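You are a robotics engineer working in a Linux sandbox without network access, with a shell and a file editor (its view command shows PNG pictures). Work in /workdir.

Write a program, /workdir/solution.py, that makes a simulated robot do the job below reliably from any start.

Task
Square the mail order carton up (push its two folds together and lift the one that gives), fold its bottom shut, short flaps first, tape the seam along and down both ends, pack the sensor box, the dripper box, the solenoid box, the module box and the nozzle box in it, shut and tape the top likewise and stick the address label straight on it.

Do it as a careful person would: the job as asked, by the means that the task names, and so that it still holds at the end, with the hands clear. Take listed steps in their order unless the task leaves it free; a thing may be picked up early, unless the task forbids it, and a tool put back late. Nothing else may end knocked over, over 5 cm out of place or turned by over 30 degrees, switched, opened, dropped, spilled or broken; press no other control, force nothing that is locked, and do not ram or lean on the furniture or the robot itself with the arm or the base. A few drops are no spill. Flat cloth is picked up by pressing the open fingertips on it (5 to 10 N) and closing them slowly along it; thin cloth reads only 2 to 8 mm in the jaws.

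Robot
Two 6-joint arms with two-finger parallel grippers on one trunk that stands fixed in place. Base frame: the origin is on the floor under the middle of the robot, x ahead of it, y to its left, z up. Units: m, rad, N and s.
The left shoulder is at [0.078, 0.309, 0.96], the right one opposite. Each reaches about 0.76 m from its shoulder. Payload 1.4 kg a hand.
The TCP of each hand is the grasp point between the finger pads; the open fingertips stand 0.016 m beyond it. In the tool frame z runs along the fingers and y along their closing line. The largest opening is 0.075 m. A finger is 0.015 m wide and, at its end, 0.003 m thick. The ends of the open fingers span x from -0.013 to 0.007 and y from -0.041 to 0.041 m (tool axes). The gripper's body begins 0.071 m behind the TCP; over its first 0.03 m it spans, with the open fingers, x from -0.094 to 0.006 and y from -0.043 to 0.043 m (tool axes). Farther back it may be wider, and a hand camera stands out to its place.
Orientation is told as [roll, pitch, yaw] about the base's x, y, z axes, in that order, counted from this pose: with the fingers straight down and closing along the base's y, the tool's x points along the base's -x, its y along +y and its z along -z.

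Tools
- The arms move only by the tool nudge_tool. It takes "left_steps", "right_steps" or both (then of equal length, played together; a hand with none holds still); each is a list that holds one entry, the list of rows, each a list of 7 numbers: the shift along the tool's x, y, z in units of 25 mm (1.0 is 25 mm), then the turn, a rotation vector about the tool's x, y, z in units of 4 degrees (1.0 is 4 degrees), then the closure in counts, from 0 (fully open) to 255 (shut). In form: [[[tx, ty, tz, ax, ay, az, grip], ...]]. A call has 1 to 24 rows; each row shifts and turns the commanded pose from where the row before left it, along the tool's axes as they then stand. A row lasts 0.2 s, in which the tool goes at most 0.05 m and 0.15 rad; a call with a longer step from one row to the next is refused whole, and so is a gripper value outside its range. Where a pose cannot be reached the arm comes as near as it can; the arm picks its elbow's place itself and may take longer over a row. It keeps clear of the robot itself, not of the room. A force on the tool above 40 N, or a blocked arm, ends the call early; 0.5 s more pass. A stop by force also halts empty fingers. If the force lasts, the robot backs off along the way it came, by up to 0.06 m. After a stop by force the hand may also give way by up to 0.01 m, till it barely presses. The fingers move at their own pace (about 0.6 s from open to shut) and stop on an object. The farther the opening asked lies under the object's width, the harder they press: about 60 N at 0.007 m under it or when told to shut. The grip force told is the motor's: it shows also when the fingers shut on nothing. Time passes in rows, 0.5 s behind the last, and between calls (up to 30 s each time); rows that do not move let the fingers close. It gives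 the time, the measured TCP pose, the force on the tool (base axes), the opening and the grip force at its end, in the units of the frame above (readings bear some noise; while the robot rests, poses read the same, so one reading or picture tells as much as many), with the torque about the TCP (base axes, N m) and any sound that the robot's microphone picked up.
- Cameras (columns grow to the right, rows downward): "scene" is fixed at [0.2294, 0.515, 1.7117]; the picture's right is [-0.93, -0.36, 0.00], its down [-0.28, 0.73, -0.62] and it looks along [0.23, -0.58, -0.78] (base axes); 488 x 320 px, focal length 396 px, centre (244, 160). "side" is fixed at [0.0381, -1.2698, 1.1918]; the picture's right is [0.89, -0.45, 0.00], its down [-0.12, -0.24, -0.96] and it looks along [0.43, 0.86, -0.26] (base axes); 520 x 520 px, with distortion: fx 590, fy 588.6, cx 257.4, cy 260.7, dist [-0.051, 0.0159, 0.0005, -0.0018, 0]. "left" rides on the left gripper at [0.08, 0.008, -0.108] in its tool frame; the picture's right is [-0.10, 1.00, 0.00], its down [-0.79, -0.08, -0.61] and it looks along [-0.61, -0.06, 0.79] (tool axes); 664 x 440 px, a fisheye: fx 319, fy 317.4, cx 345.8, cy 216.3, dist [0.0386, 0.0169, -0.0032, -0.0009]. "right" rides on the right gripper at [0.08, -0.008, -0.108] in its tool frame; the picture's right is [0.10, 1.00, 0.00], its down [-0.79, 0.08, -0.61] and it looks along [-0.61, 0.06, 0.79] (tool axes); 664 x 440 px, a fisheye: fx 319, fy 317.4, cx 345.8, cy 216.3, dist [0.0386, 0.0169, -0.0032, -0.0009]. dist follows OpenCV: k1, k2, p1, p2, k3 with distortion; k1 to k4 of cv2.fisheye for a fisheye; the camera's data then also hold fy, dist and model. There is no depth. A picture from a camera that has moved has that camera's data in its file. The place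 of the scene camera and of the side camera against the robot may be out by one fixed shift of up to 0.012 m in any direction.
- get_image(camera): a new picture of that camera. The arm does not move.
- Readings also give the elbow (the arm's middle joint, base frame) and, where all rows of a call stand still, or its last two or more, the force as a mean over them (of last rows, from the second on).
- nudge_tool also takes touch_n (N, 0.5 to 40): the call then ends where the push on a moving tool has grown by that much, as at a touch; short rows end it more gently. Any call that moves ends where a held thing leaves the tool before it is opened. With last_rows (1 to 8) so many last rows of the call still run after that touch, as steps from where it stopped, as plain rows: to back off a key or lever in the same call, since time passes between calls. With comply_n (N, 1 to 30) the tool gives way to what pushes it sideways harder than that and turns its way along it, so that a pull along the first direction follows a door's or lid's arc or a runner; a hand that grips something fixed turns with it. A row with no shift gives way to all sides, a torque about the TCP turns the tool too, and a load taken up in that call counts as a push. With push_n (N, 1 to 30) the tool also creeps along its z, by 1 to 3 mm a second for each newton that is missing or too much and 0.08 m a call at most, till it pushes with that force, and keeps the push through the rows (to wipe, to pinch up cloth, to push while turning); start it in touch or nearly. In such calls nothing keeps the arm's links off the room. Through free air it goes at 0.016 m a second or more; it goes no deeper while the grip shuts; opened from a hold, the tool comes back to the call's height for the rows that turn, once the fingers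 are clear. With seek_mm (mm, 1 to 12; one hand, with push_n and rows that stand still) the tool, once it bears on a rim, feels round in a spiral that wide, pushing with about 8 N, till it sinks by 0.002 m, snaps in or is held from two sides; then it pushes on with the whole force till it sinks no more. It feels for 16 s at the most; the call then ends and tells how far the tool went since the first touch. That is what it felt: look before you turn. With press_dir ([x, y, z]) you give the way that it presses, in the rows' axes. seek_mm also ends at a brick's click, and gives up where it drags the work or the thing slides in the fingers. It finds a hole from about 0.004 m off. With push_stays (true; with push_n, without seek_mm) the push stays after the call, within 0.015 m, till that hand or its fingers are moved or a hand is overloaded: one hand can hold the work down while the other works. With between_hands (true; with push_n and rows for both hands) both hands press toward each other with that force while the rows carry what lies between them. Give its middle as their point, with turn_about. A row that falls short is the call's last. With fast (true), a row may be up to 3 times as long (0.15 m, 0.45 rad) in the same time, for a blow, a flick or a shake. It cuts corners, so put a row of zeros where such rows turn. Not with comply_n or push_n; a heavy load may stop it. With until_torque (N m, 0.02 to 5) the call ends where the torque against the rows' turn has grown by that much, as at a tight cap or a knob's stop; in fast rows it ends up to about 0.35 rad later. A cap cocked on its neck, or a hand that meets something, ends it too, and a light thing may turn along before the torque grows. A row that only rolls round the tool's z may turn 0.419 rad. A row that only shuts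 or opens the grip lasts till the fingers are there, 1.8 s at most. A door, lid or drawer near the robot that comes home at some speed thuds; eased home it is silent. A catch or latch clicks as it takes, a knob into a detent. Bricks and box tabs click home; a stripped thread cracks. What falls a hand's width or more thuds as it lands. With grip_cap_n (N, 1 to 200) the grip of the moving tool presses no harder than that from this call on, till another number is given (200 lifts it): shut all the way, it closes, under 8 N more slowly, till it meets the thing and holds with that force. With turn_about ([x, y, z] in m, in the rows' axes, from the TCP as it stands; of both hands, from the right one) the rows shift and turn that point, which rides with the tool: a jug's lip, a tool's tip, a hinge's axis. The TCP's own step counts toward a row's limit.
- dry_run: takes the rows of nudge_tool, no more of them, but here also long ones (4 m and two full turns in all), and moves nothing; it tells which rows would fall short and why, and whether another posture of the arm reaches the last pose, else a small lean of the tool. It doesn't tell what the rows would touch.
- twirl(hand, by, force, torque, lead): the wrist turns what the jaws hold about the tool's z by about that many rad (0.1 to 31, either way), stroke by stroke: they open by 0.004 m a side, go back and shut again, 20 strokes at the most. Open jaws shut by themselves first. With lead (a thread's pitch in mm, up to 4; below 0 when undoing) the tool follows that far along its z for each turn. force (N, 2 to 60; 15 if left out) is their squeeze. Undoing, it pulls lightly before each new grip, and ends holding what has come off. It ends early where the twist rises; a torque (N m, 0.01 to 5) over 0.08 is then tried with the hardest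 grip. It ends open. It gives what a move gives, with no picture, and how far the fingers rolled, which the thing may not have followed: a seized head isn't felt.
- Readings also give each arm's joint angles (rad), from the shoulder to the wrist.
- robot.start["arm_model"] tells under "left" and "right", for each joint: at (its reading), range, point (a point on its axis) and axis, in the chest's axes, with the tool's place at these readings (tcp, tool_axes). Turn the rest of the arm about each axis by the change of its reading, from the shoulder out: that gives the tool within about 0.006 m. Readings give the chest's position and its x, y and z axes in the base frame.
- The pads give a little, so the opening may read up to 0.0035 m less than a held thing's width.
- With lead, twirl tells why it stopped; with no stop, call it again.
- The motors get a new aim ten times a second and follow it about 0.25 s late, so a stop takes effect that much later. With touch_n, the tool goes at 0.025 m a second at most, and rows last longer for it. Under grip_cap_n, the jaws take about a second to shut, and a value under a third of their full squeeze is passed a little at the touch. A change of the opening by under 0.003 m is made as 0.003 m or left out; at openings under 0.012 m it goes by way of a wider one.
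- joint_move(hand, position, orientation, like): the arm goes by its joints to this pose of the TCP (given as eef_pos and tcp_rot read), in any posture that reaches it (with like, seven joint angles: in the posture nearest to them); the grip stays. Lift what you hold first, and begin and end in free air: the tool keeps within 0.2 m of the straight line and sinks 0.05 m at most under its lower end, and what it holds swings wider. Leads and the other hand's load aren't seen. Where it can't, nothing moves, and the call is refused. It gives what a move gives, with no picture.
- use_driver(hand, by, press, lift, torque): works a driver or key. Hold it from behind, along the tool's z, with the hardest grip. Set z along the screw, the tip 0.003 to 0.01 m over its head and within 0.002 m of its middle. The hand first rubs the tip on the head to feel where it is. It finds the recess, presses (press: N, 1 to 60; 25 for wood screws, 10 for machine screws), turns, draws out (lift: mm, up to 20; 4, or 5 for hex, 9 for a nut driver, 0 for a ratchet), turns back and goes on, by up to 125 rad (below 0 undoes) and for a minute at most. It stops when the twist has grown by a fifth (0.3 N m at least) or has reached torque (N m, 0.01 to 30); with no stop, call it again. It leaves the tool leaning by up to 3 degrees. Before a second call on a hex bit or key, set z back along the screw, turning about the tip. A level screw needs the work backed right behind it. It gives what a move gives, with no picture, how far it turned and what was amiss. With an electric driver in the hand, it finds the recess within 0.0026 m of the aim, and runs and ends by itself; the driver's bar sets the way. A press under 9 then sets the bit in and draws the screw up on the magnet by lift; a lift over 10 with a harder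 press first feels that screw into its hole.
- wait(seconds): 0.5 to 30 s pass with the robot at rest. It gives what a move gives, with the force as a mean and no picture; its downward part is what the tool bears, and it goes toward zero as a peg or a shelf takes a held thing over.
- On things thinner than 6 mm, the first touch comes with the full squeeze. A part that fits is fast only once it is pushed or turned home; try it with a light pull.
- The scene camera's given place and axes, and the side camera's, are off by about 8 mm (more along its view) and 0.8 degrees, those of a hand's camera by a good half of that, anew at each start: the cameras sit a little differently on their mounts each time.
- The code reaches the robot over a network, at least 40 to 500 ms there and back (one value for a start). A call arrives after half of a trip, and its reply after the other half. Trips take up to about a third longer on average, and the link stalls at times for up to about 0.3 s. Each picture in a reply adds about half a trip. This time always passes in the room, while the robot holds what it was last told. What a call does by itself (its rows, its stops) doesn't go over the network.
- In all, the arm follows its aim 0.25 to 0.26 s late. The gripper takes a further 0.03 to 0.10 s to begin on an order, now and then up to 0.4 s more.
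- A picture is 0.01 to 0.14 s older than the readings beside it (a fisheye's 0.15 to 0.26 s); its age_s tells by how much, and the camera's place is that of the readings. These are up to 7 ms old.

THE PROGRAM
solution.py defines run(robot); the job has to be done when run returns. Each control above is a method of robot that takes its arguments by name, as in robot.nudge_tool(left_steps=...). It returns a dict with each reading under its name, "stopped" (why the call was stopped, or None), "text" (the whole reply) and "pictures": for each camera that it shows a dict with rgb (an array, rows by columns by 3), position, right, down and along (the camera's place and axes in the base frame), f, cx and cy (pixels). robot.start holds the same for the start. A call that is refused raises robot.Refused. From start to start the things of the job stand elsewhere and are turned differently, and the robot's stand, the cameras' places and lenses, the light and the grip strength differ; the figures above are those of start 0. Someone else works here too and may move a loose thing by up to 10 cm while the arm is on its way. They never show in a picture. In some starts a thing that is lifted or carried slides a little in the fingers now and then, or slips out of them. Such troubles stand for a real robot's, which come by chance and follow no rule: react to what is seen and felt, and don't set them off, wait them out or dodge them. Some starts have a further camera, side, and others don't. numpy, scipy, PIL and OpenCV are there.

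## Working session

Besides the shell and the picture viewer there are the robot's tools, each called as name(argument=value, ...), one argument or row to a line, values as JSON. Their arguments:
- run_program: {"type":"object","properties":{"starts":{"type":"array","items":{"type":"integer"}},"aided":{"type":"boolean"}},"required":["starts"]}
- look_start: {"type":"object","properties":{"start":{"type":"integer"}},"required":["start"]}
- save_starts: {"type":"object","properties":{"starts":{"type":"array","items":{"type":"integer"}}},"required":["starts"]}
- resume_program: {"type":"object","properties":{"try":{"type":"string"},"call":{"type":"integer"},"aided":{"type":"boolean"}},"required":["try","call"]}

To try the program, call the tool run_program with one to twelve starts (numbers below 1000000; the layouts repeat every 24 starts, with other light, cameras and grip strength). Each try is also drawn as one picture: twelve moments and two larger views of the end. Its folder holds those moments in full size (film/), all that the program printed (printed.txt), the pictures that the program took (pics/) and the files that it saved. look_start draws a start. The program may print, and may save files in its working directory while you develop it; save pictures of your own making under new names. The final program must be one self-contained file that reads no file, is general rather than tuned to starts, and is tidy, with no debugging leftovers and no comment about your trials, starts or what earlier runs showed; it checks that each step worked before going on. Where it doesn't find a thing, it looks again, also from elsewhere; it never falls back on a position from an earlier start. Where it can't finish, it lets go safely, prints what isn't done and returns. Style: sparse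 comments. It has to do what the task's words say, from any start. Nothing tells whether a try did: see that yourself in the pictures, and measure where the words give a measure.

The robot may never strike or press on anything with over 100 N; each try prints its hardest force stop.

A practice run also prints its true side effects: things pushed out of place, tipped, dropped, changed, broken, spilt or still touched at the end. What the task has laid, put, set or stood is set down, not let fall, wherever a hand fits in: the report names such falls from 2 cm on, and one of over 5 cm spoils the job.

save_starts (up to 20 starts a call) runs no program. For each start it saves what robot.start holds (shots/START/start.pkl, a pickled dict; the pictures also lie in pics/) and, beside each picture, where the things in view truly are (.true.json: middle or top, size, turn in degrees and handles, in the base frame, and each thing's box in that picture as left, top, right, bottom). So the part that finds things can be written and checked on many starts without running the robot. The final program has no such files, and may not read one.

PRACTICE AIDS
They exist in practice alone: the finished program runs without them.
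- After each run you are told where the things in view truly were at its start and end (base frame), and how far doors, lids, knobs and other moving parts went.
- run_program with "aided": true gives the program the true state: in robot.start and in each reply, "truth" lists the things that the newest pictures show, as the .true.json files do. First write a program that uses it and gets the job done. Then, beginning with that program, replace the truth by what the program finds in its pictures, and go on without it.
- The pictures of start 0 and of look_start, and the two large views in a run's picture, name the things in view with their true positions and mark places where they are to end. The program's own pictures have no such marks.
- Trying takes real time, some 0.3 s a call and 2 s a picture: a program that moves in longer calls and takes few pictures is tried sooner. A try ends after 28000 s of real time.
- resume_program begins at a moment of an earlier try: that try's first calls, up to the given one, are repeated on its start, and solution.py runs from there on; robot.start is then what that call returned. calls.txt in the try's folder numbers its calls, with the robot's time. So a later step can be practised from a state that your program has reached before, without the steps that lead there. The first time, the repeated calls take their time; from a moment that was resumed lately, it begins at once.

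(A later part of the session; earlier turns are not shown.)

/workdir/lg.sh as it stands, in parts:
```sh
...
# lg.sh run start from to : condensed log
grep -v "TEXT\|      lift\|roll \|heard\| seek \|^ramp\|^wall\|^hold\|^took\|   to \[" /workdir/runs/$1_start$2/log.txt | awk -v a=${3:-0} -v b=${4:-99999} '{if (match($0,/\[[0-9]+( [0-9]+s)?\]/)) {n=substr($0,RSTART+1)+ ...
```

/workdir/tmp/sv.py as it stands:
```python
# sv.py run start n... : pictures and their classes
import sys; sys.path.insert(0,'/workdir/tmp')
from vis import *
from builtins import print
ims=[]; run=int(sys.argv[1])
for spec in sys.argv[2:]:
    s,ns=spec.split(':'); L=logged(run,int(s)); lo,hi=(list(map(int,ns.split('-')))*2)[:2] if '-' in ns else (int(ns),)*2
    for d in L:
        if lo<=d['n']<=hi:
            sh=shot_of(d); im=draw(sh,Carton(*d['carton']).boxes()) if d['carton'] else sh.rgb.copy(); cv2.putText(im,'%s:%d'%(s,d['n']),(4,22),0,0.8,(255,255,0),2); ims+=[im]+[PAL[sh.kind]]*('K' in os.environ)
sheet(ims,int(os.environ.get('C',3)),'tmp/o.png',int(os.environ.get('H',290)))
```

```bash
cd /workdir && sed -n 202,218p runs/098_start54/log.txt | cut -c1-200; echo; sed -n '4,66p;208,238p' runs/098_start62/log.txt | grep -v TEXT | cut -c1-190; grep -h "inside" runs/09*_start*/log.txt runs/08*_start*/log.txt | head -40; cat src/base.py | sed -n 1,45p
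```

```text
[547 1058s] == pack the module box
pack module 1.0 tilt 45.0 [-0.011  0.     0.007]
  [553] glance module [0.375 0.447 0.756] | share 0.83 err 1 mm 0 deg moved 1
took module 0.0413 [ 0.4 -0.7  2.3]
  [561] confirm up1 0.425 -0.029 yaw -42 sh 90 fl [90 90 90 90] [1 0 0 0] | share 0.89 err 2 mm 0.2 deg sh -0 [ 0 -1  0  1]
  [565] carry  module off [4. 1. 2.]
      l err mm [2. 0. 6.] deg [-0. -1.  0.] F [-4.5  4.3  3.8] gap 0.0411
      r err mm [ 1. -1. -1.] deg [ 0.  0. -0.] F [-0.7  1.2  1.3] gap 0.0
  [570] packed mod [-1.  2. -0.]
[570 1101s] == pack the nozzle box
pack nozzle 1.0 tilt 14.0 [0.022 0.    0.008]
  [573] glance nozzle [0.484 0.368 0.755] | share 0.88 err 3 mm 0 deg moved 52
Couldn't pack the nozzle box: the nozzle isn't where it was
[573 1105s] == look things over
  [579] see up1 0.425 -0.029 yaw -42 sh 90 fl [90 90 90 90] [1 0 0 0] | share 0.95 err 2 mm 0.2 deg sh -1 [-1  1  1  1]
   inside nozzle 0.009166666666666667
[583 1124s] == pack the sensor box

[63 110s] == find the things on the table
  [73] board 0.49 [ 0.874 -0.325]
  [74] board 0.45 [ 0.872 -0.325]
  [75] board 0.45 [ 0.872 -0.325]
  [76] board 0.45 [ 0.872 -0.325]
  [77] board 0.45 [ 0.872 -0.325]
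  [78] board 0.45 [ 0.872 -0.325]
  [79] board 0.45 [ 0.872 -0.325]
  [79] seek feeder [0.705 0.047 0.815] | share 0.88 err 1 mm 0 deg
  [79] seek gun [ 0.567 -0.614  0.769] | share 0.92 err 1 mm 0 deg
  [79] seek sensor [ 0.597 -0.017  0.76 ] | share 0.82 err 0 mm 0 deg
  [79] seek dripper [0.554 0.138 0.757] | share 0.94 err 1 mm 1 deg
  [79] seek solenoid [0.407 0.182 0.76 ] | share 0.93 err 1 mm 1 deg
  [79] seek module [0.447 0.039 0.756] | share 0.81 err 0 mm 1 deg
  [79] seek nozzle [0.712 0.149 0.755] | share 0.69 err 4 mm 1 deg
[79 125s] == turn the tape gun round
move gun [ 0.44 -0.66] 20.000000000000004 tilt 40.0 askew [0. 0. 0.] 2.0 1.2571282581631558
  [83] glance gun [ 0.567 -0.614  0.769] | share 0.92 err 2 mm 1 deg moved 1
gun gap 0.0219
stopped: stopped in row 1 (right hand): the held thing left the tool; the commanded pose is now the measured one [] [('right', array([-0.77,  0.96, -0.47, -1.02, -0.6 , -0.74]), array([ 0.5,
Couldn't turn the tape gun round: a move was stopped
[89 144s] == look things over
  [95] see lies 0.531 -0.279 yaw 0 sh 2 fl [0 0 0 0] [0 0 0 0] | share 0.97 err 0 mm 0.2 deg sh 0 [0 0 0 0]
  [99] seek gun [ 0.568 -0.625  0.769] | share 0.97 err 1 mm 1 deg
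[99 157s] == turn the tape gun round
move gun [ 0.44 -0.66] 20.000000000000004 tilt 50.0 askew [0. 0. 0.] 2.0 1.2571282581631558
  [104] glance gun [ 0.568 -0.625  0.769] | share 0.93 err 5 mm 1 deg moved 1
gun gap 0.0219
  [115] seek gun [ 0.44  -0.66   0.769] | share 0.88 err 1 mm 1 deg
[115 179s] == make room
restage nozzle left 0.18 [-22.  20.]
  [119] glance nozzle [0.712 0.149 0.755] | share 0.95 err 2 mm 0 deg moved 4
took nozzle 0.0002 [-0.1 -0.2  1.7]
Couldn't make room: the fingers have missed the nozzle box
[121 194s] == look things over
  [127] see lies 0.531 -0.279 yaw 0 sh 2 fl [0 0 0 0] [0 0 0 0] | share 0.92 err 2 mm 0.2 deg sh 0 [0 0 0 0]
  [131] seek nozzle [0.711 0.134 0.755] | share 0.57 err 3 mm 1 deg
  [134] seek nozzle [0.711 0.134 0.755] | share 0.65 err 1 mm 0 deg
[134 210s] == make room
restage dripper left 1.0 [-11.   0.]
  [140] glance dripper [0.554 0.138 0.757] | share 1.03 err 2 mm 0 deg moved 1
took dripper 0.0505 [-0.3 -0.2  3.1]
   to [0.393 0.35 ]
  [146] carry  dripper off [-1.  0.  7.]
  [151] seek dripper [0.395 0.349 0.757] | share 1.08 err 2 mm 1 deg
restage nozzle left -0.76 [-22.  -0.]
restage module left 0.99 [0. 0.]
  [156] glance module [0.447 0.039 0.756] | share 0.74 err 2 mm 1 deg moved 0
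took module 0.0413 [-0.1 -1.   2. ]
   to [0.518 0.35 ]
  [163] carry  module off [-1.  1. -2.]
  [168] seek module [0.517 0.352 0.756] | share 0.87 err 2 mm 0 deg
restage sensor left 1.0 [0. 0.]
  [173] glance sensor [ 0.597 -0.017  0.76 ] | share 0.75 err 1 mm 0 deg moved 0
took sensor 0.0491 [-2.4  0.9  2.6]
   to [0.593 0.275]
  [181] carry  sensor off [ 6. -0.  5.]
  [186] seek sensor [0.593 0.273 0.76 ] | share 0.95 err 1 mm 0 deg
restage nozzle left -0.76 [-22.  -0.]
restage nozzle left -0.76 [-22.  -0.]
   plan [ 0.532 -0.193  0.009] 0.683 -0.002 -> 0.55 -0.217 -18.0 room 0.035
[186 288s] == slide the flat carton into reach
[569 1048s] == pack the module box
pack module 1.0 tilt 40.0 [-0.022  0.     0.007]
   tight reaching into the carton left 0.17
  [574] glance module [0.517 0.352 0.756] | share 0.97 err 1 mm 0 deg moved 2
took module 0.0411 [0.2 0.1 2.7]
  [581] confirm up1 0.422 -0.029 yaw -42 sh 88 fl [90 90 90 90] [1 0 0 0] | share 0.89 err 3 mm 0.7 deg sh -0 [0 0 0 1]
  [587] carry  module off [15. -1.  8.]
      l err mm [13. -9. 26.] deg [-3. -3.  0.] F [-3.6  2.4  7.5] gap 0.0413
      r err mm [-1.  4.  2.] deg [ 0. -0.  1.] F [ 3.4 -1.8  2.4] gap 0.0
Couldn't pack the module box: the module box doesn't go down into its place
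[589 1088s] == look things over
  [594] see up1 0.437 -0.034 yaw -45 sh 88 fl [90 90 90 90] [1 0 0 0] | share 0.95 err 2 mm 0.5 deg sh -0 [1 0 0 1]
[595 1098s] == set the module box down
   to [0.543 0.35 ]
  [599] carry  module off [13. -0.  6.]
  [604] seek module [0.556 0.351 0.756] | share 0.74 err 2 mm 1 deg
[604 1109s] == pack the module box
pack module 0.82 tilt 14.0 [0.022 0.    0.007]
   tight reaching into the carton left -0.17
  [608] glance module [0.556 0.351 0.756] | share 0.85 err 0 mm 1 deg moved 2
took module 0.041 [-3.   0.2  3.3]
  [614] confirm up1 0.437 -0.034 yaw -45 sh 88 fl [90 90 90 90] [1 0 0 0] | share 0.77 err 3 mm 0.2 deg sh -1 [2 0 0 2]
  [620] carry  module off [ 4. -1.  3.]
      l err mm [ 1. -2.  6.] deg [-0. -0.  0.] F [ 1.7 -1.3  3.7] gap 0.041
      r err mm [-0.  1. -1.] deg [ 1. -0. -0.] F [ 0.4 -0.4 -1.6] gap 0.0
  [625] packed mod [ 0.  1. -1.]
[625 1143s] == pack the nozzle box
pack nozzle -14.79 tilt 14.0 [0.022 0.    0.008]
restage nozzle left -0.76 [-22.  -0.]
[625 1143s] == pack the nozzle box
pack nozzle -14.79 tilt 14.0 [0.022 0.    0.008]
   inside module 0.0
   inside solenoid 0.0
   inside nozzle 0.0
   inside nozzle 0.0
   inside nozzle 0.009166666666666667
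   inside sensor 0.0
   inside sensor 0.0
   inside sensor 0.0
   inside sensor 0.0
   inside sensor 0.0
   inside dripper 0.0025
   inside module 0.0
   inside module 0.0
   inside module 0.0
   inside module 0.0
import collections
import itertools
import math
import re

import cv2
import numpy as np
from scipy.optimize import least_squares
from scipy.spatial.transform import Rotation as Rot

D2R = math.pi / 180
EX, EY, EZ = np.eye(3)
DOWN = np.diag([-1.0, 1.0, -1.0])


class Failed(Exception):
    pass


def norm(v):
    return np.linalg.norm(v, axis=-1)


def unit(v):
    v = np.asarray(v, float)
    return v / norm(v)[..., None]


def rotv(v):
    return cv2.Rodrigues(np.asarray(v, float))[0]


def logr(R):
    return Rot.from_matrix(R).as_rotvec()


def turn(axis, angle):
    angle = np.asarray(angle, float)
    R = np.zeros(angle.shape + (3, 3))
    i, j = (axis + 1) % 3, (axis + 2) % 3
    R[..., axis, axis] = 1
    R[..., i, i] = R[..., j, j] = np.cos(angle)
    R[..., j, i] = np.sin(angle)
    R[..., i, j] = -R[..., j, i]
    return R
```

```bash
cd /workdir && C=2 H=330 K=1 python3 tmp/sv.py 098 54:580-584
```

```text
(no output)
```

View /workdir/tmp/o.png

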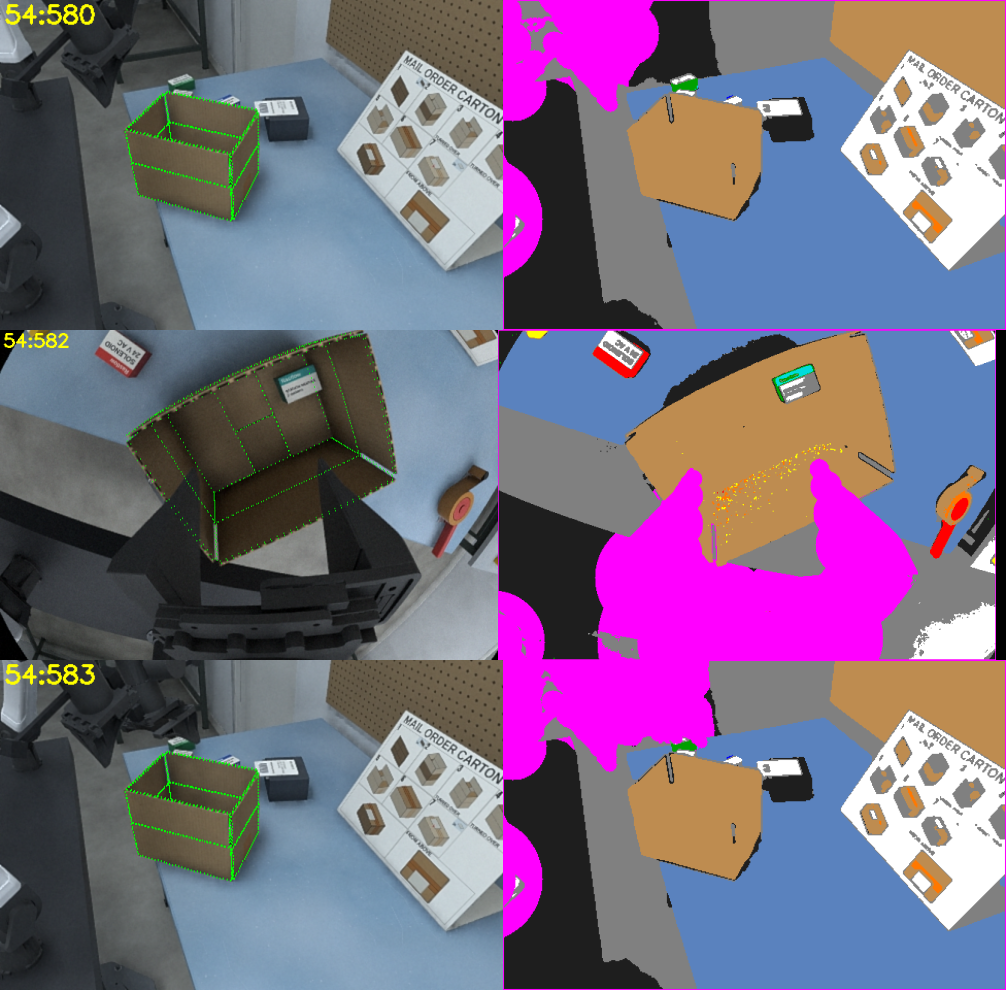

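```bash
cd /workdir && for d in runs/0[6-9]*_start*; do awk -v d=$d '/^restage/ {r=$0; getline a; getline b; if (r !~ /\[-?0\. +-?0\.\]/ ) print d, r, "|", (b ~ /^took/ ? substr(b,1,24) : "-")}' $d/log.txt 2>/dev/null; done | grep -v " -\?0\.\]" | sed 's/runs\///' | tail -40; C=2 H=330 python3 tmp/sv.py 098 62:118-119 62:132-133
```

```text
063_start1 restage nozzle left 1.0 [ 0. 20.] | took nozzle 0.0397 [-1.6
063_start3 restage sensor left 1.0 [ 0. 20.] | took sensor 0.0501 [-1.1
063_start5 restage sensor left -0.32 [-11. -20.] | -
063_start5 restage sensor left -0.32 [-11. -20.] | -
066_start14 restage nozzle left 0.14 [-11. -20.] | took nozzle 0.0419 [2.5 
076_start1 restage nozzle left 1.0 [ 0. 20.] | took nozzle 0.0394 [-4.3
076_start2 restage nozzle right 0.3 [-22. -20.] | took nozzle 0.0439 [-3.7
076_start4 restage nozzle left 1.0 [-11.  20.] | took nozzle 0.0428 [-3.6
076_start5 restage sensor left 0.11 [-22. -20.] | took sensor 0.0585 [-1.5
076_start5 restage sensor left 1.0 [ 0. 20.] | took sensor 0.0506 [-3.3
085_start1 restage nozzle left 1.0 [ 0. 20.] | took nozzle 0.0397 [-3.9
089_start4 restage sensor left 1.0 [ 0. 20.] | took sensor 0.0503 [-3.4
091_start25 restage nozzle left 1.0 [ 0. 20.] | took nozzle 0.0405 [-5.5
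091_start27 restage sensor left 1.0 [ 0. 20.] | took sensor 0.051 [-1.9 
091_start46 restage dripper left 1.0 [ 0. 20.] | took dripper 0.0533 [-1.
095_start25 restage nozzle left 1.0 [ 0. 20.] | took nozzle 0.0405 [-1.7
098_start49 restage nozzle left 1.0 [ 0. 20.] | took nozzle 0.0397 [-1.6
098_start50 restage nozzle right 0.29 [-22. -20.] | took nozzle 0.0447 [4.8 
098_start52 restage sensor left 1.0 [ 0. 20.] | took sensor 0.05 [-2.4  
098_start53 restage sensor left 0.09 [-22. -20.] | took sensor 0.0 [-0.6  1
098_start53 restage sensor left 0.05 [-22. -20.] | took sensor 0.0576 [-1.7
098_start53 restage sensor left 0.55 [-22. -20.] | took sensor 0.0597 [-0.3
098_start53 restage sensor left 0.91 [-22. -20.] | took sensor 0.0602 [ 0.3
098_start53 restage sensor left 0.94 [  0. -20.] | took sensor 0.0502 [-0.3
098_start56 restage sensor left 0.77 [-11. -20.] | took sensor 0.0565 [-0.2
098_start62 restage nozzle left 0.18 [-22.  20.] | took nozzle 0.0002 [-0.1
098_start65 restage dripper left 0.83 [-11.  20.] | took dripper 0.0562 [-3.
```

View /workdir/tmp/o.png

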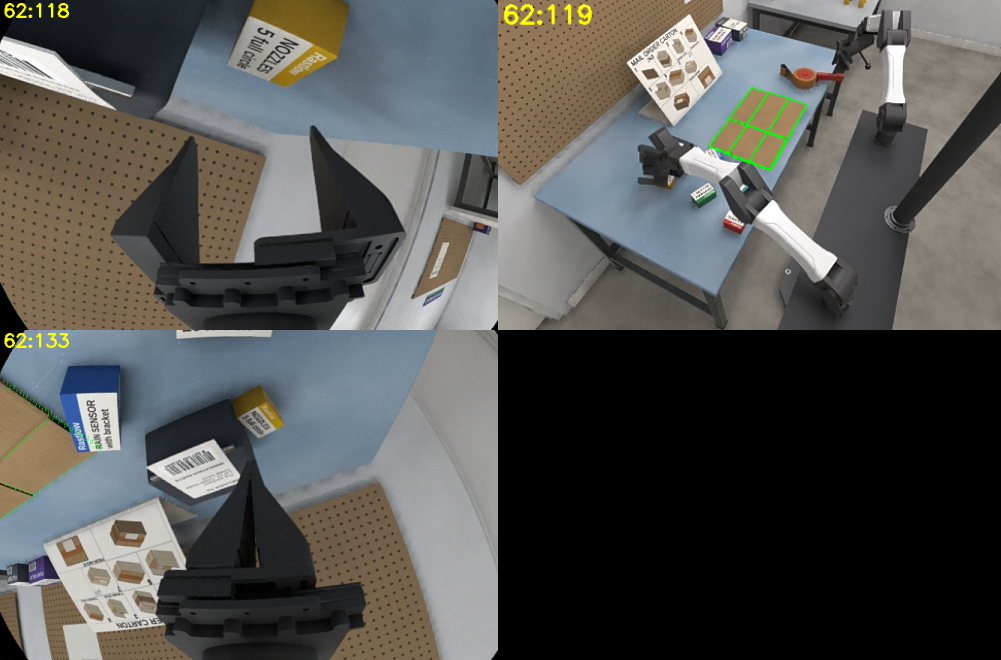

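```bash
cd /workdir; for s in 65 52 53; do echo "#### $s"; n=$(grep -n "== take the label" runs/098_start$s/log.txt | head -1 | cut -d: -f1); sed -n "$n,\$p" runs/098_start$s/log.txt | grep -v "TEXT\|draw back" | sed 's/  */ /g; s/99999[0-9]*//g; s/00000[0-9]*//g' | cut -c1-230 | head -42; done
```

```text
#### 65
[892 1651s] == take the label
 [898] seek feeder [0.644 0.044 0.815] | share 0.67 err 11 mm 0 deg BAD
label [ 0.47 -0.13 -0.48] 0.97 -20.0 10.0 1.0
 [906] glance feeder [0.644 0.044 0.815] | share 0.95 err 5 mm 0 deg moved 11
 [908] label near 
label left on feeder [np.float64(0.81), np.float64(0.74)]
 [918] label held label off [ 3. 12. 46.]
[918 1691s] == stick the label on
 astray 918 left [0.093 0.265] [-0.005 -0.071 -0.026 -0.171 -0.028 0.051] [ 8.6 -4.7 -17.8]
stopped: stopped in row 8 (left hand): the held thing left the tool; the commanded pose is now the measured one [] [('left', array([-0.84, 0.58, 0.29, -2.13, -0.13, 1.31]), array([0.2, 0.1, 0.1]))]
Couldn't stick the label on: a move was stopped
[922 1697s] == look things over
 [927] see up1 0.467 -0.145 yaw -23 sh 91 fl [90 90 90 90] [90 90 90 90] | share 0.94 err 1 mm 0.1 deg sh 0 [0 0 0 0]
[928 1708s] == stick the label on
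 [934] confirm up1 0.467 -0.145 yaw -23 sh 91 fl [90 90 90 90] [90 90 90 90] | share 0.91 err 1 mm 0.0 deg sh 0 [0 0 0 0]
hold 1.0 0.018 [-0.563 0.749 -0.092 -1.246 0.484 -0.981]
 [957] see up1 0.477 -0.155 yaw -21 sh 91 fl [90 90 90 90] [90 90 90 90] | share 0.93 err 1 mm 0.2 deg sh 0 [0 0 0 0]
label on carton [0.63 0.59 0.65]
The carton is packed, taped and labelled.
END t 1792 cpu 56 taped 2 packed 5 gun 1 label 1
#### 52
[879 1652s] == take the label
 [885] seek feeder [ 0.757 -0.026 0.815] | share 0.95 err 2 mm 2 deg
label [ 0.46 -0.14 -0.58] 1.0 -29. 5.0 1.0
 [889] glance feeder [ 0.757 -0.026 0.815] | share 1.02 err 4 mm 3 deg moved 2
 [891] label near 
 astray 892 left [0.018 0.047] [-0.003 0.011 0.004 0.03 0.006 -0.011] [-10.4 5.1 6.3]
label left on feeder [np.float64(0.98), np.float64(0.78)]
 [902] label held label off [ 24. -80. 62.]
[902 1684s] == stick the label on
 [906] confirm up1 0.462 -0.138 yaw -33 sh 90 fl [90 90 90 90] [90 90 90 90] | share 0.90 err 2 mm 0.3 deg sh -1 [0 0 0 0]
hold 1.0 0.007 [-0.54 0.991 -0.449 -1.315 0.665 -0.26 ]
 [932] see up1 0.472 -0.146 yaw -31 sh 90 fl [90 90 90 90] [90 90 90 90] | share 0.87 err 2 mm 0.5 deg sh 0 [0 0 0 0]
label on carton [0. 0. 0.]
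Couldn't stick the label on: the label doesn't show on the carton
[937 1765s] == look things over
 [942] see up1 0.472 -0.146 yaw -31 sh 90 fl [90 90 90 90] [90 90 90 90] | share 0.91 err 3 mm 0.4 deg sh 1 [0 0 0 0]
[943 1769s] == take the label
 [948] seek feeder [ 0.757 -0.026 0.815] | share 0.82 err 4 mm 3 deg
label [ 0.47 -0.15 -0.54] 1.0 -20.0 10.0 1.0
 [955] glance feeder [ 0.757 -0.026 0.815] | share 1.06 err 4 mm 2 deg moved 4
 [957] label near 
label left on feeder [np.float64(0.83), np.float64(0.78)]
 [967] label held label off [ 11. -74. 72.]
[967 1804s] == stick the label on
 [973] confirm up1 0.472 -0.146 yaw -31 sh 90 fl [90 90 90 90] [90 90 90 90] | share 0.91 err 2 mm 0.1 deg sh 0 [0 0 0 0]
hold 1.0 0.031 [-0.549 0.768 -0.12 -1.168 0.51 -0.916]
 [998] see up1 0.485 -0.159 yaw -30 sh 90 fl [90 90 90 90] [90 90 90 90] | share 0.94 err 1 mm 0.2 deg sh 0 [0 0 0 0]
label on carton [0. 0. 0.]
Couldn't stick the label on: the label doesn't show on the carton
[1003 1876s] == look things over
 [1008] see up1 0.485 -0.159 yaw -30 sh 90 fl [90 90 90 90] [90 90 90 90] | share 0.87 err 1 mm 0.7 deg sh 1 [0 0 0 0]
[1009 1881s] == take the label
 [1014] seek feeder [ 0.757 -0.026 0.815] | share 1.08 err 1 mm 0 deg
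label [ 0.48 -0.16 -0.52] 1.0 -29. 5.0 1.0
 [1020] glance feeder [ 0.757 -0.026 0.815] | share 0.76 err 4 mm 2 deg moved 1
 [1022] label near 
 astray 1024 left [0.017 0.047] [ 0.005 0.006 0.011 0.029 -0.001 -0.002] [-11. 6. 6.8]
label left on feeder [np.float64(0.9), np.float64(0.78)]
 [1033] label held label off [ 22. -90. 60.]
[1033 1916s] == stick the label on
 [1036] confirm up1 0.485 -0.159 yaw -30 sh 90 fl [90 90 90 90] [90 90 90 90] | share 0.90 err 2 mm 0.3 deg sh -0 [0 0 0 0]
hold 1.0 0.009 [-0.551 0.972 -0.411 -1.342 0.655 -0.273]
#### 53
[1018 1885s] == take the label
 [1024] seek feeder [0.662 0.026 0.815] | share 0.77 err 1 mm 1 deg
label [ 0.47 -0.13 -0.54] 0.68 -10.0 25.0 -1.0
 [1030] glance feeder [0.662 0.026 0.815] | share 1.08 err 6 mm 0 deg moved 1
 [1032] label near 
label left on feeder [np.float64(1.0), np.float64(0.42)]
 [1042] label held label off [-9. 62. 96.]
[1042 1918s] == stick the label on
 astray 1046 left [0.023 0.058] [-0. -0.022 -0.011 -0.025 -0.004 -0.004] [-5.1 4.4 0. ]
 [1050] confirm up1 0.470 -0.129 yaw -31 sh 90 fl [90 90 90 90] [90 90 90 90] | share 0.94 err 1 mm 0.1 deg sh -2 [0 0 0 0]
hold 1.0 0.028 [-0.519 0.954 -0.386 -1.418 0.687 -0.313]
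 [1076] see up1 0.473 -0.134 yaw -30 sh 90 fl [90 90 90 90] [90 90 90 90] | share 0.96 err 1 mm 0.2 deg sh -0 [0 0 0 0]
label on carton [0. 0. 0.]
Couldn't stick the label on: the label doesn't show on the carton
[1081 1992s] == look things over
 [1086] see up1 0.473 -0.133 yaw -30 sh 90 fl [90 90 90 90] [90 90 90 90] | share 0.96 err 1 mm 0.2 deg sh -0 [0 0 0 0]
[1087 1996s] == take the label
 [1092] seek feeder [0.662 0.026 0.815] | share 0.87 err 2 mm 0 deg
label [ 0.47 -0.13 -0.52] 0.64 -10.0 25.0 -1.0
 [1097] glance feeder [0.662 0.026 0.815] | share 0.96 err 5 mm 0 deg moved 2
 [1099] label near 
label left on feeder [np.float64(0.14), np.float64(0.23)]
 [1106] label held label off [-7. 12. 54.]
[1106 2020s] == stick the label on
 [1109] confirm up1 0.473 -0.133 yaw -30 sh 90 fl [90 90 90 90] [90 90 90 90] | share 0.95 err 1 mm 0.1 deg sh -2 [0 0 0 0]
hold 1.0 0.026 [-0.56 0.82 -0.205 -1.316 0.371 -1.235]
 [1132] see up1 0.484 -0.145 yaw -28 sh 90 fl [90 90 90 90] [90 90 90 90] | share 0.96 err 1 mm 0.1 deg sh 0 [0 0 0 0]
label on carton [1. 0.85 0.99]
The carton is packed, taped and labelled.
END t 2094 cpu 66 taped 2 packed 5 gun 1 label 1
```

```bash
cd /workdir && C=3 H=300 python3 tmp/sv.py 098 65:905-905 65:917-918 52:888-888 52:901-902 52:954-954 52:966-966 53:1029-1029 53:1041-1042 53:1105-1105; grep -n "LABEL\|FEEDER" src/*.py | cut -c1-200
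```

```text
src/job.py:923:        return np.stack([spot @ tip_pose([LABEL[0] - back, 0, up], ry(pitch * D2R) @ grasp) for back, up, pitch in steps], -3)
src/job.py:932:        T = P @ tip_pose([0.016 - LABEL[0], 0, 0], ry(pitch) @ grasp)
src/job.py:934:        score = np.minimum(self.rate(L, pick, self.fixed(("feeder",)) + boxes, [(P @ FEEDER[0], FEEDER[1])], 0.03, False),
src/see.py:205:LABEL, LABEL_HIGH = np.array([0.057, 0.038]), TABLE + 0.075
src/see.py:206:FEEDER = pose([0.026, 0, -0.0375]), np.array([0.059, 0.06, 0.0375])
src/see.py:276:    half = np.r_[LABEL, 0.0002]
src/see.py:277:    sheet, sides = face_points([np.eye(4)], [half], 50), face_points(*zip(FEEDER), 90)
src/see.py:280:    return find(shots, [(np.eye(4), half)], ("white",), np.vstack([sheet, sides]), gains, LABEL_HIGH,
src/see.py:286:    points = apply(P, grid(*np.outer(LABEL, np.linspace(-0.9, 0.9, 9)), (0,)).T)
```

View /workdir/tmp/o.png

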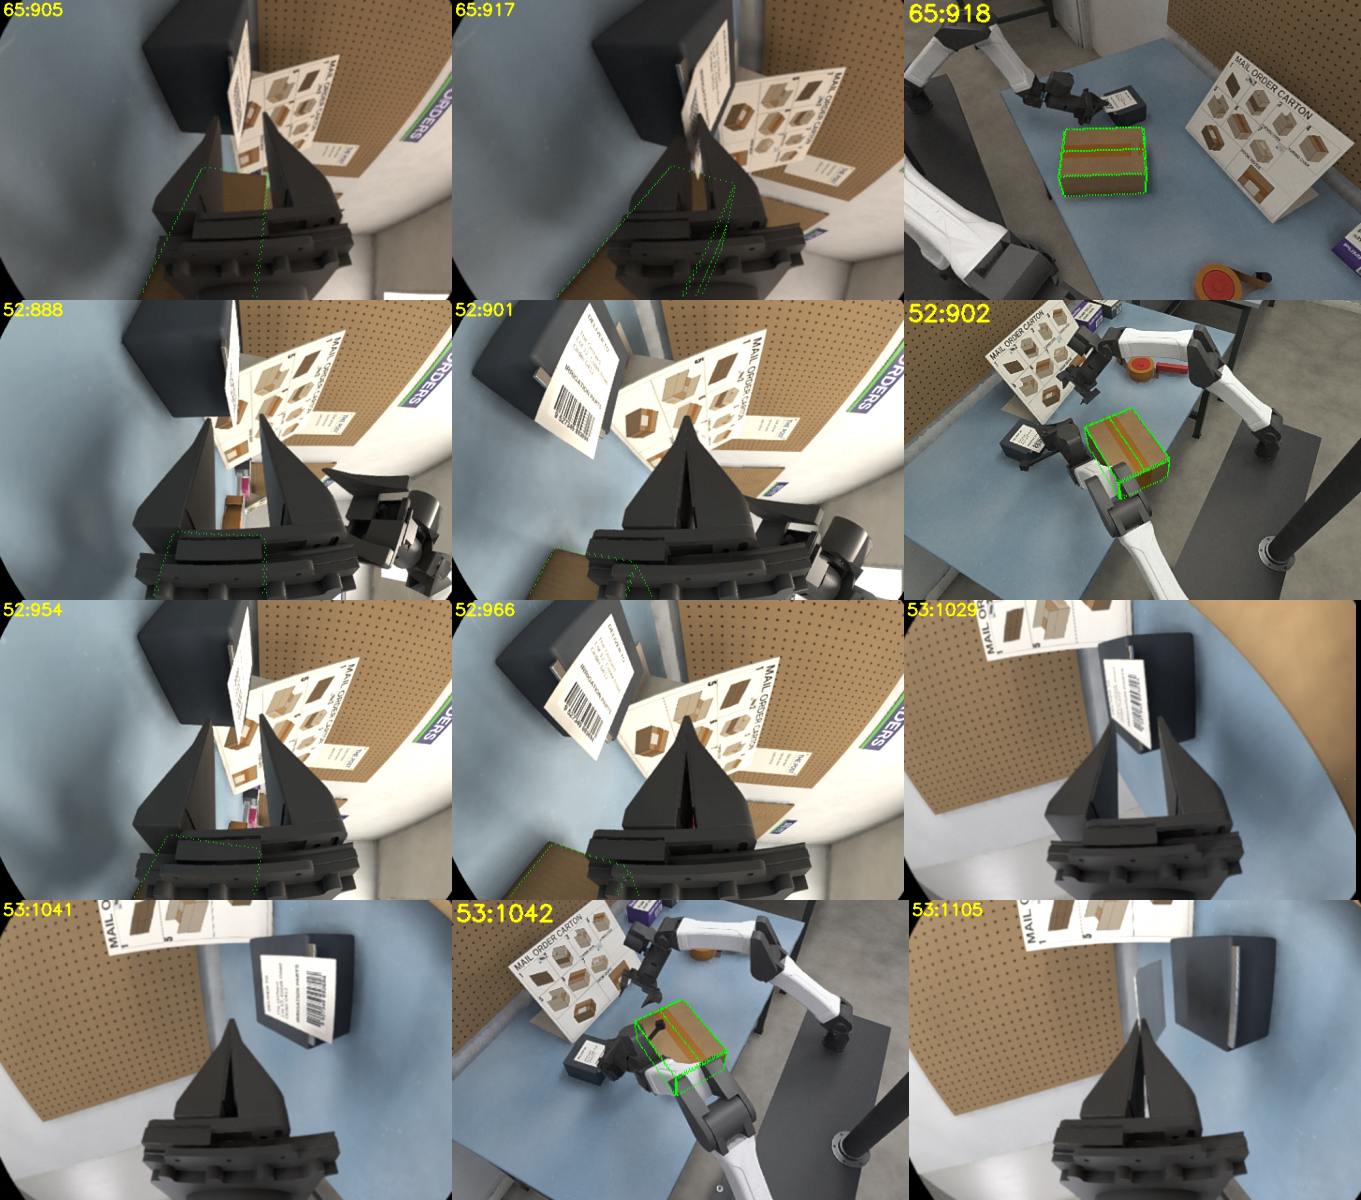

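```bash
cd /workdir && cat src/aid.py | sed -n 1,78p; cat exp37.py; sed -n 270,292p src/see.py; grep -n "^ *\(89[0-9]\|90[0-2]\)\b" runs/098_start52/calls.txt | cut -c1-200; ls runs/098_start52/ | head -60 | tr '\n' ' '
```

```text
GOT = []
def truth_carton(seen, guess, G):
    c = guess.but(); got = set()
    for n, t in seen.items():
        w = n.split()
        if w[0] != 'carton' or 'now' not in t: continue
        if w[2] == 'wall': c.shear = (180 - t['now'] if w[1] == 'back' else t['now']) * D2R
        else: c.flaps[int(w[2] == 'top'), WALLS.index(w[1])] = t['now'] * D2R; got.add((int(w[2] == 'top'), WALLS.index(w[1])))
    idx, P = ([0], [seen['carton']['centre']]) if 'carton' in seen else ([], [])
    for n, t in seen.items():
        w = n.split()
        if w[0] == 'carton' and 'now' in t:
            idx.append(WALLS.index(w[1]) + {'wall': 0, 'bottom': 4, 'top': 8}[w[2]]); P.append(t['centre'])
    if len(idx) < 4: return None
    loc = c.but(T=np.eye(4)).plates()[0][idx, :3, 3]; P = np.array(P)
    R = Rot.align_vectors(P - P.mean(0), loc - loc.mean(0))[0].as_matrix()
    c.T = G @ pose(P.mean(0) - R @ loc.mean(0), R); GOT[:] = got
    return c
def level(c):
    """the true carton, set level on its nearest face; and its tilt"""
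    R = c.T[:3, :3]; k = np.argmax(np.abs(R[2])); v = R[:, k] * np.sign(R[2, k]); a = np.cross(v, EZ); tilt = math.asin(norm(a))
    if tilt > 0.15: return c, tilt
    M = pose(c.middle[:3, 3]); d = c.but(T=M @ pose(np.zeros(3), rotv(a)) @ inv(M) @ c.T)
    low = min(P[2, 3] - np.abs(P[2, :3]) @ half for P, half in d.boxes())
    if not d.stands: low = min(P[2, 3] - np.abs(P[2, :3]) @ half for P, half in d.boxes()[:4])
    return d.but(T=pose((TABLE - low) * EZ) @ d.T), tilt
def carton_error(c, t):
    d = (c.middle - t.middle)[:3, 3] * 1e3; a = logr(c.T[:3, :3] @ t.T[:3, :3].T) / D2R
    return norm(d[:2]), norm(a), (c.shear - t.shear) / D2R, ((c.flaps - t.flaps)[t.upper] / D2R).round().astype(int)
def say(c):
    m = c.middle; k = 1 if c.stands else 0
    return '%s %.3f %.3f yaw %.0f sh %.0f fl %s %s' % (('lies', 'up%d' % c.upper)[c.stands], *m[:2, 3], wrap(math.atan2(m[1, k], m[0, k]) / D2R, 180), c.shear / D2R, *(c.flaps / D2R).round().astype(int))
NAMES = {'gun': 'red tape gun', 'feeder': 'address label', **{n: n + ' box' for n in BOXES}}
class Aided:
    """compares with the true state, and puts it in place of finds that are far off"""
    override = False
    def aid_frame(self):
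        t = truth_carton(self.link.truth, self.carton, np.eye(4))
        self.G = self.carton.T @ inv(level(t)[0].T) if t else np.eye(4)
    def aid_lift(self, *a): pass
    def aid_step(self, words):
        self.tag = words; save(self, str(self.link.n)); print('[%d %.0fs] == %s' % (self.link.n, self.link.t, words))
    def aid_carton(self, c, share, how):
        if not self.link.aided:
            print('  [%d] %s %.2f %s' % (self.link.n, how, share, say(c))); return c, share
        t = truth_carton(self.link.fresh, self.carton, self.G)
        if t is None or (how == 'see' and t.stands and len({g for g in GOT if g[0] == t.upper}) < 4):
            self.link.get_image(camera='side' if 'side' in self.link.start['pictures'] else 'scene'); t = truth_carton(self.link.fresh, self.carton, self.G)
        if t is None: print('  no truth'); return c, share
        t, tilt = level(t); e = carton_error(c, t)
        bad = e[0] > 5 or e[1] > 2.5 or abs(e[2]) > 4 or share < 0.65 or (how == 'see' and t.stands and np.abs(e[3]).max() > 8)
        print('  [%d] %s %s%s | share %.2f err %.0f mm %.1f deg sh %.0f %s%s' % (self.link.n, how, say(t), ' TILT %.0f' % (tilt / D2R) * (tilt > 0.04), share, *e, ' BAD' * bool(bad)))
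        with open('finds.pkl', 'ab') as f: pickle.dump((self.link.n, how, (t.T, t.shear, t.flaps), (c.T, c.shear, c.flaps), share), f)
        return (t.but(), 1.0) if bad and self.override else (c, share)
    def aid_thing(self, name, T, half, share, old=None):
        t = self.link.fresh.get(NAMES.get(name)) or (old is None and self.link.truth.get(NAMES.get(name)))
        if not t: print('  [%d] %s %.2f %s' % (self.link.n, name, share, T[:2, 3])); return T, half, share
        Q = self.G @ pose(t['centre'], rz((t['yaw'] + 90 * (name == 'feeder')) * D2R))
        if name in BOXES and Q[:3, 0] @ (T if old is None else old)[:3, 0] < 0: Q = Q @ pose(np.zeros(3), rz(math.pi))
        d, a = apart(T, Q); bad = d > 0.009 or a > 0.12 or share < 0.45
        print('  [%d] %s %s %s | share %.2f err %.0f mm %.0f deg%s%s' % (self.link.n, 'seek' if old is None else 'glance', name, Q[:3, 3], share, d * 1e3, a / D2R, ' BAD' * bool(bad), '' if old is None else ' moved %.0f' % (apart(Q, old)[0] * 1e3)))
        return (Q, self.things[name][1], 1.0) if bad and self.override and old is not None else (T, half, share)
    def aid_gun(self, x, share):
        t = self.link.fresh.get(NAMES['gun']); true = None
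        if t:
            gun = self.right.T @ inv(self.grasp); v = np.array(t['centre']) - t['handles'][0]; true = round(math.atan2(v @ gun[:3, 2], v @ gun[:3, 0]) / D2R, 1)
        print('  [%d] gun check' % self.link.n, (x[:3] * 1e3).round(1), round(x[3] / D2R, 1), 'true', true, 'share %.2f' % share)
    def aid_note(self, tag, *arms):
        if not self.link.aided: return
        keep, self.tag = self.tag, tag; self.shoot(*arms, 'scene'); self.tag = keep
        t = truth_carton(self.link.fresh, self.carton, self.G); out = say(t) if t and not arms else ''
        for arm in self.arms:
            h = self.link.fresh.get(NAMES.get({'label': 'feeder'}.get(arm.holds, arm.holds)))
            if h: out += ' %s off %s' % (arm.holds, (1e3 * (apply(inv(arm.T), apply(self.G, h['centre'])) - (inv(self.grasp)[:3, 3] if arm.holds != 'label' else 0))).round())
        if tag == 'packed': out = ' '.join('%s %s' % (n[:3], (1e3 * apply(inv(self.slot(n, self.carton)), apply(self.G, h['centre']))).round()) for n in self.packed if (h := self.link.fresh.get(NAMES[n])))
        print('  [%d] %s %s' % (self.link.n, tag, out))

def run(robot):
    guarded(resume(robot, [(89, 4, '580'), (88, 7, '228')]))
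    gains = np.array([worth(red=1)] * len(red) + [worth(tape=1, card=0.7)] * len(ring))
    return find(shots, [HANDLE, *hub], ("red",), np.vstack([red, middle + 0.047 * ring]), gains, GUN_HIGH,
                [*area(centre, reach, 0.02), around(0, 3, 0.2)], guess)


def find_feeder(shots, centre, reach, guess=None):
    half = np.r_[LABEL, 0.0002]
    sheet, sides = face_points([np.eye(4)], [half], 50), face_points(*zip(FEEDER), 90)
    sides = sides[(sides[:, 2] < -0.04) & (sides[:, 0] > 0)]
    gains = np.array([worth(white=0.6, grey=0.3, dark=-0.3)] * len(sheet) + [worth(-0.5, dark=0.6, table=-0.7)] * len(sides))
    return find(shots, [(np.eye(4), half)], ("white",), np.vstack([sheet, sides]), gains, LABEL_HIGH,
                [*area(centre, reach, 0.02), around(0, 1.2, 0.2)], guess)


def label_share(shot, P):
    """How much of a label's outline at this pose shows as paper."""
    points = apply(P, grid(*np.outer(LABEL, np.linspace(-0.9, 0.9, 9)), (0,)).T)
    return np.mean(among("white", "grey")[shot.kinds(shot.project(points))])


def find_board(shots, centre, reach, guess=None):
    points = face_points(*zip(BOARD), 120)
    return find(shots, [BOARD], ("white",), points, worth(white=1, grey=0), TABLE,
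890:890 1671.8 s get_image
891:891 1672.1 s get_image
892:892 1674.0 s nudge_tool
893:893 1674.9 s joint_move
894:894 1676.2 s nudge_tool
895:895 1677.3 s nudge_tool
896:896 1678.3 s nudge_tool
897:897 1680.8 s nudge_tool
898:898 1683.9 s nudge_tool
899:899 1684.0 s get_image
900:900 1684.3 s get_image
901:901 1684.5 s get_image
902:902 1684.8 s get_image
calls.txt ck_0.pkl ck_1003.pkl ck_1009.pkl ck_1033.pkl ck_1069.pkl ck_1075.pkl ck_1101.pkl ck_1134.pkl ck_1140.pkl ck_1161.pkl ck_1173.pkl ck_1181.pkl ck_1216.pkl ck_1217.pkl ck_167.pkl ck_190.pkl ck_222.pkl ck_254.pkl ck_271.pkl ck_287.pkl ck_304.pkl ck_320.pkl ck_342.pkl ck_358.pkl ck_375.pkl ck_393.pkl ck_413.pkl ck_494.pkl ck_514.pkl ck_533.pkl ck_550.pkl ck_574.pkl ck_594.pkl ck_613.pkl ck_636.pkl ck_64.pkl ck_655.pkl ck_671.pkl ck_689.pkl ck_706.pkl ck_741.pkl ck_757.pkl ck_77.pkl ck_778.pkl ck_861.pkl ck_879.pkl ck_902.pkl ck_92.pkl ck_937.pkl ck_943.pkl ck_967.pkl film film.png finds.pkl log.txt pics printed.txt shots.pkl solution.py 
```

```bash
cd /workdir && grep -n "def follow" -A62 src/arm.py | head -150; grep -n "def refine" -A42 src/arm.py
```

```text
233:    def follow(self, ways, speed=0.12, hold=1, grips=None):
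234-        """Moves through tool poses on straight lines; two hands go through their lists in step."""
235-        ways = {arm: [arm.goal, *np.reshape(w, (-1, 4, 4))] for arm, w in ways.items()}
236-        poses = {arm: [] for arm in ways}
237-        for i in range(1, max(len(w) for w in ways.values())):
238-            legs = {arm: (w[min(i, len(w)) - 1], w[min(i, len(w) - 1)]) for arm, w in ways.items()}
239-            n = max(1, *(math.ceil(max(d, a / 4) / speed / 0.2 - 0.1) for d, a in (apart(*g) for g in legs.values())))
240-            for arm, (A, B) in legs.items():
241-                poses[arm] += [between(A, B, (k + 1) / n) for k in range(n)]
242-        paths = {}
243-        for arm, w in poses.items():
244-            paths[arm], margin = arm.solve(np.array(w))
245-            if margin.min() < -0.2:
246-                raise Failed("a pose is out of the %s arm's reach" % arm.hand)
247-            if margin.min() < 0: print('   reach', arm.hand, margin.min().round(2), paths[arm][margin.argmin()])  #dev
248-        for arm, w in ways.items():
249-            arm.goal = w[-1]
250-        return self.play(paths, hold, grips)
251-
252-    def creep(self, ways, speed, pushes=None):
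253-        """Goes through tool poses one by one, and makes up at each for what the fingertips were off by at the last."""
254-        offs = {arm: np.zeros(3) for arm in ways}
255-        for k, poses in enumerate(zip(*ways.values())):
256-            for arm in pushes or ():
257-                arm.push = pushes[arm][k]
258-            self.follow({arm: pose(offs[arm]) @ T for arm, T in zip(ways, poses)}, speed, hold=2)
259-            print('      creep', *[((arm.tip - apply(T, arm.point)) * 1e3).round().astype(int) for arm, T in zip(ways, poses)])  #dev
260-            for arm, T in zip(ways, poses):
261-                offs[arm] = np.clip(offs[arm] + 0.6 * (apply(T, arm.point) - arm.tip), -0.015, 0.015)
262-
263-    def settle(self, *arms, hold=2):
264-        """Takes up what is left between the tools and their goals."""
265-        return self.play({arm: [arm.solve(arm.goal)[0]] for arm in arms}, hold)
266-
267-    def realign(self, arm):
268-        """Clears what the motors' aim has strayed by."""
269-        print('   astray', self.link.n, arm.hand, np.round(apart(fk(arm.hand, arm.wanted), fk(arm.hand, arm.q)), 3), arm.wanted - arm.q, arm.force)  #dev
270-        goal = arm.goal
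271-        self.sync(arm)
272-        arm.goal = goal
273-
274-    def refine(self, *arms, within=0.0015):
275-        """Brings tools that touch nothing close to their goals."""
276-        for _ in range(3):
277-            arms = [arm for arm in arms if arm.miss > within]
278-            if not arms:
279-                break
280-            for arm in arms:
281-                if arm.astray:
282-                    self.realign(arm)
283-                else:
284-                    arm.learn(0.8)
285-            self.settle(*arms, hold=1)
286-
287-    def jaws(self, gaps, **options):
288-        for arm, gap in gaps.items():
289-            arm.grip = closure(gap)
290-        self.read(self.link.nudge_tool(**{a.hand + "_steps": [[[0.0] * 6 + [a.grip]] * 2] for a in gaps}, **options))
291-
292-    def rooms(self, arm, q, avoid, touch=(), gap=None, partner=True):
293-        """Room between each sphere of the arm and the boxes to avoid, those that its fingertips may touch, and the other arm."""
294-        centres, radii = arm.body(q, gap)
295-        far = box_distance(centres, avoid)
274:    def refine(self, *arms, within=0.0015):
275-        """Brings tools that touch nothing close to their goals."""
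276-        for _ in range(3):
277-            arms = [arm for arm in arms if arm.miss > within]
278-            if not arms:
279-                break
280-            for arm in arms:
281-                if arm.astray:
282-                    self.realign(arm)
283-                else:
284-                    arm.learn(0.8)
285-            self.settle(*arms, hold=1)
286-
287-    def jaws(self, gaps, **options):
288-        for arm, gap in gaps.items():
289-            arm.grip = closure(gap)
290-        self.read(self.link.nudge_tool(**{a.hand + "_steps": [[[0.0] * 6 + [a.grip]] * 2] for a in gaps}, **options))
291-
292-    def rooms(self, arm, q, avoid, touch=(), gap=None, partner=True):
293-        """Room between each sphere of the arm and the boxes to avoid, those that its fingertips may touch, and the other arm."""
294-        centres, radii = arm.body(q, gap)
295-        far = box_distance(centres, avoid)
296-        if len(avoid):
297-            hand = centres[..., :-11, :]
298-            own = np.minimum(norm(hand - arm.base + 0.01 * EZ) - 0.078, norm(hand[..., None, :] - centres[..., None, -3:, :]).min(-1) - 0.04)
299-            far[..., :-11] = np.minimum(far[..., :-11], own)
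300-            far[..., :-3] = np.minimum(far[..., :-3], box_distance(centres[..., :-3, :], TRUNK))
301-        far[..., 4:] = np.minimum(far[..., 4:], box_distance(centres[..., 4:, :], touch) + 0.006)
302-        if partner is not False:
303-            other = self.other(arm)
304-            spots, size = other.body(other.q if partner is True else partner)
305-            d = (centres ** 2).sum(-1)[..., None] + (spots ** 2).sum(-1) - 2 * centres @ spots.T
306-            far = np.minimum(far, (np.sqrt(np.maximum(d, 0)) - size).min(-1) - 0.01)
307-        return far - radii
308-
309-    def clearance(self, arm, q, avoid, touch=(), gap=None, partner=True):
310-        return self.rooms(arm, q, avoid, touch, gap, partner).min(-1)
311-
312-    def rate(self, arm, options, avoid, touch=(), gap=None, partner=True, keep=600, cost=0.0):
313-        """Scores rows of tool poses by their worst joint margin and room; 1 is ample, below 0 won't do."""
314-        q, margin = arm.solve(options)
315-        score = np.minimum(margin.min(-1) / 0.2, 1)
316-        best = np.argsort(cost - score)[:keep]
```

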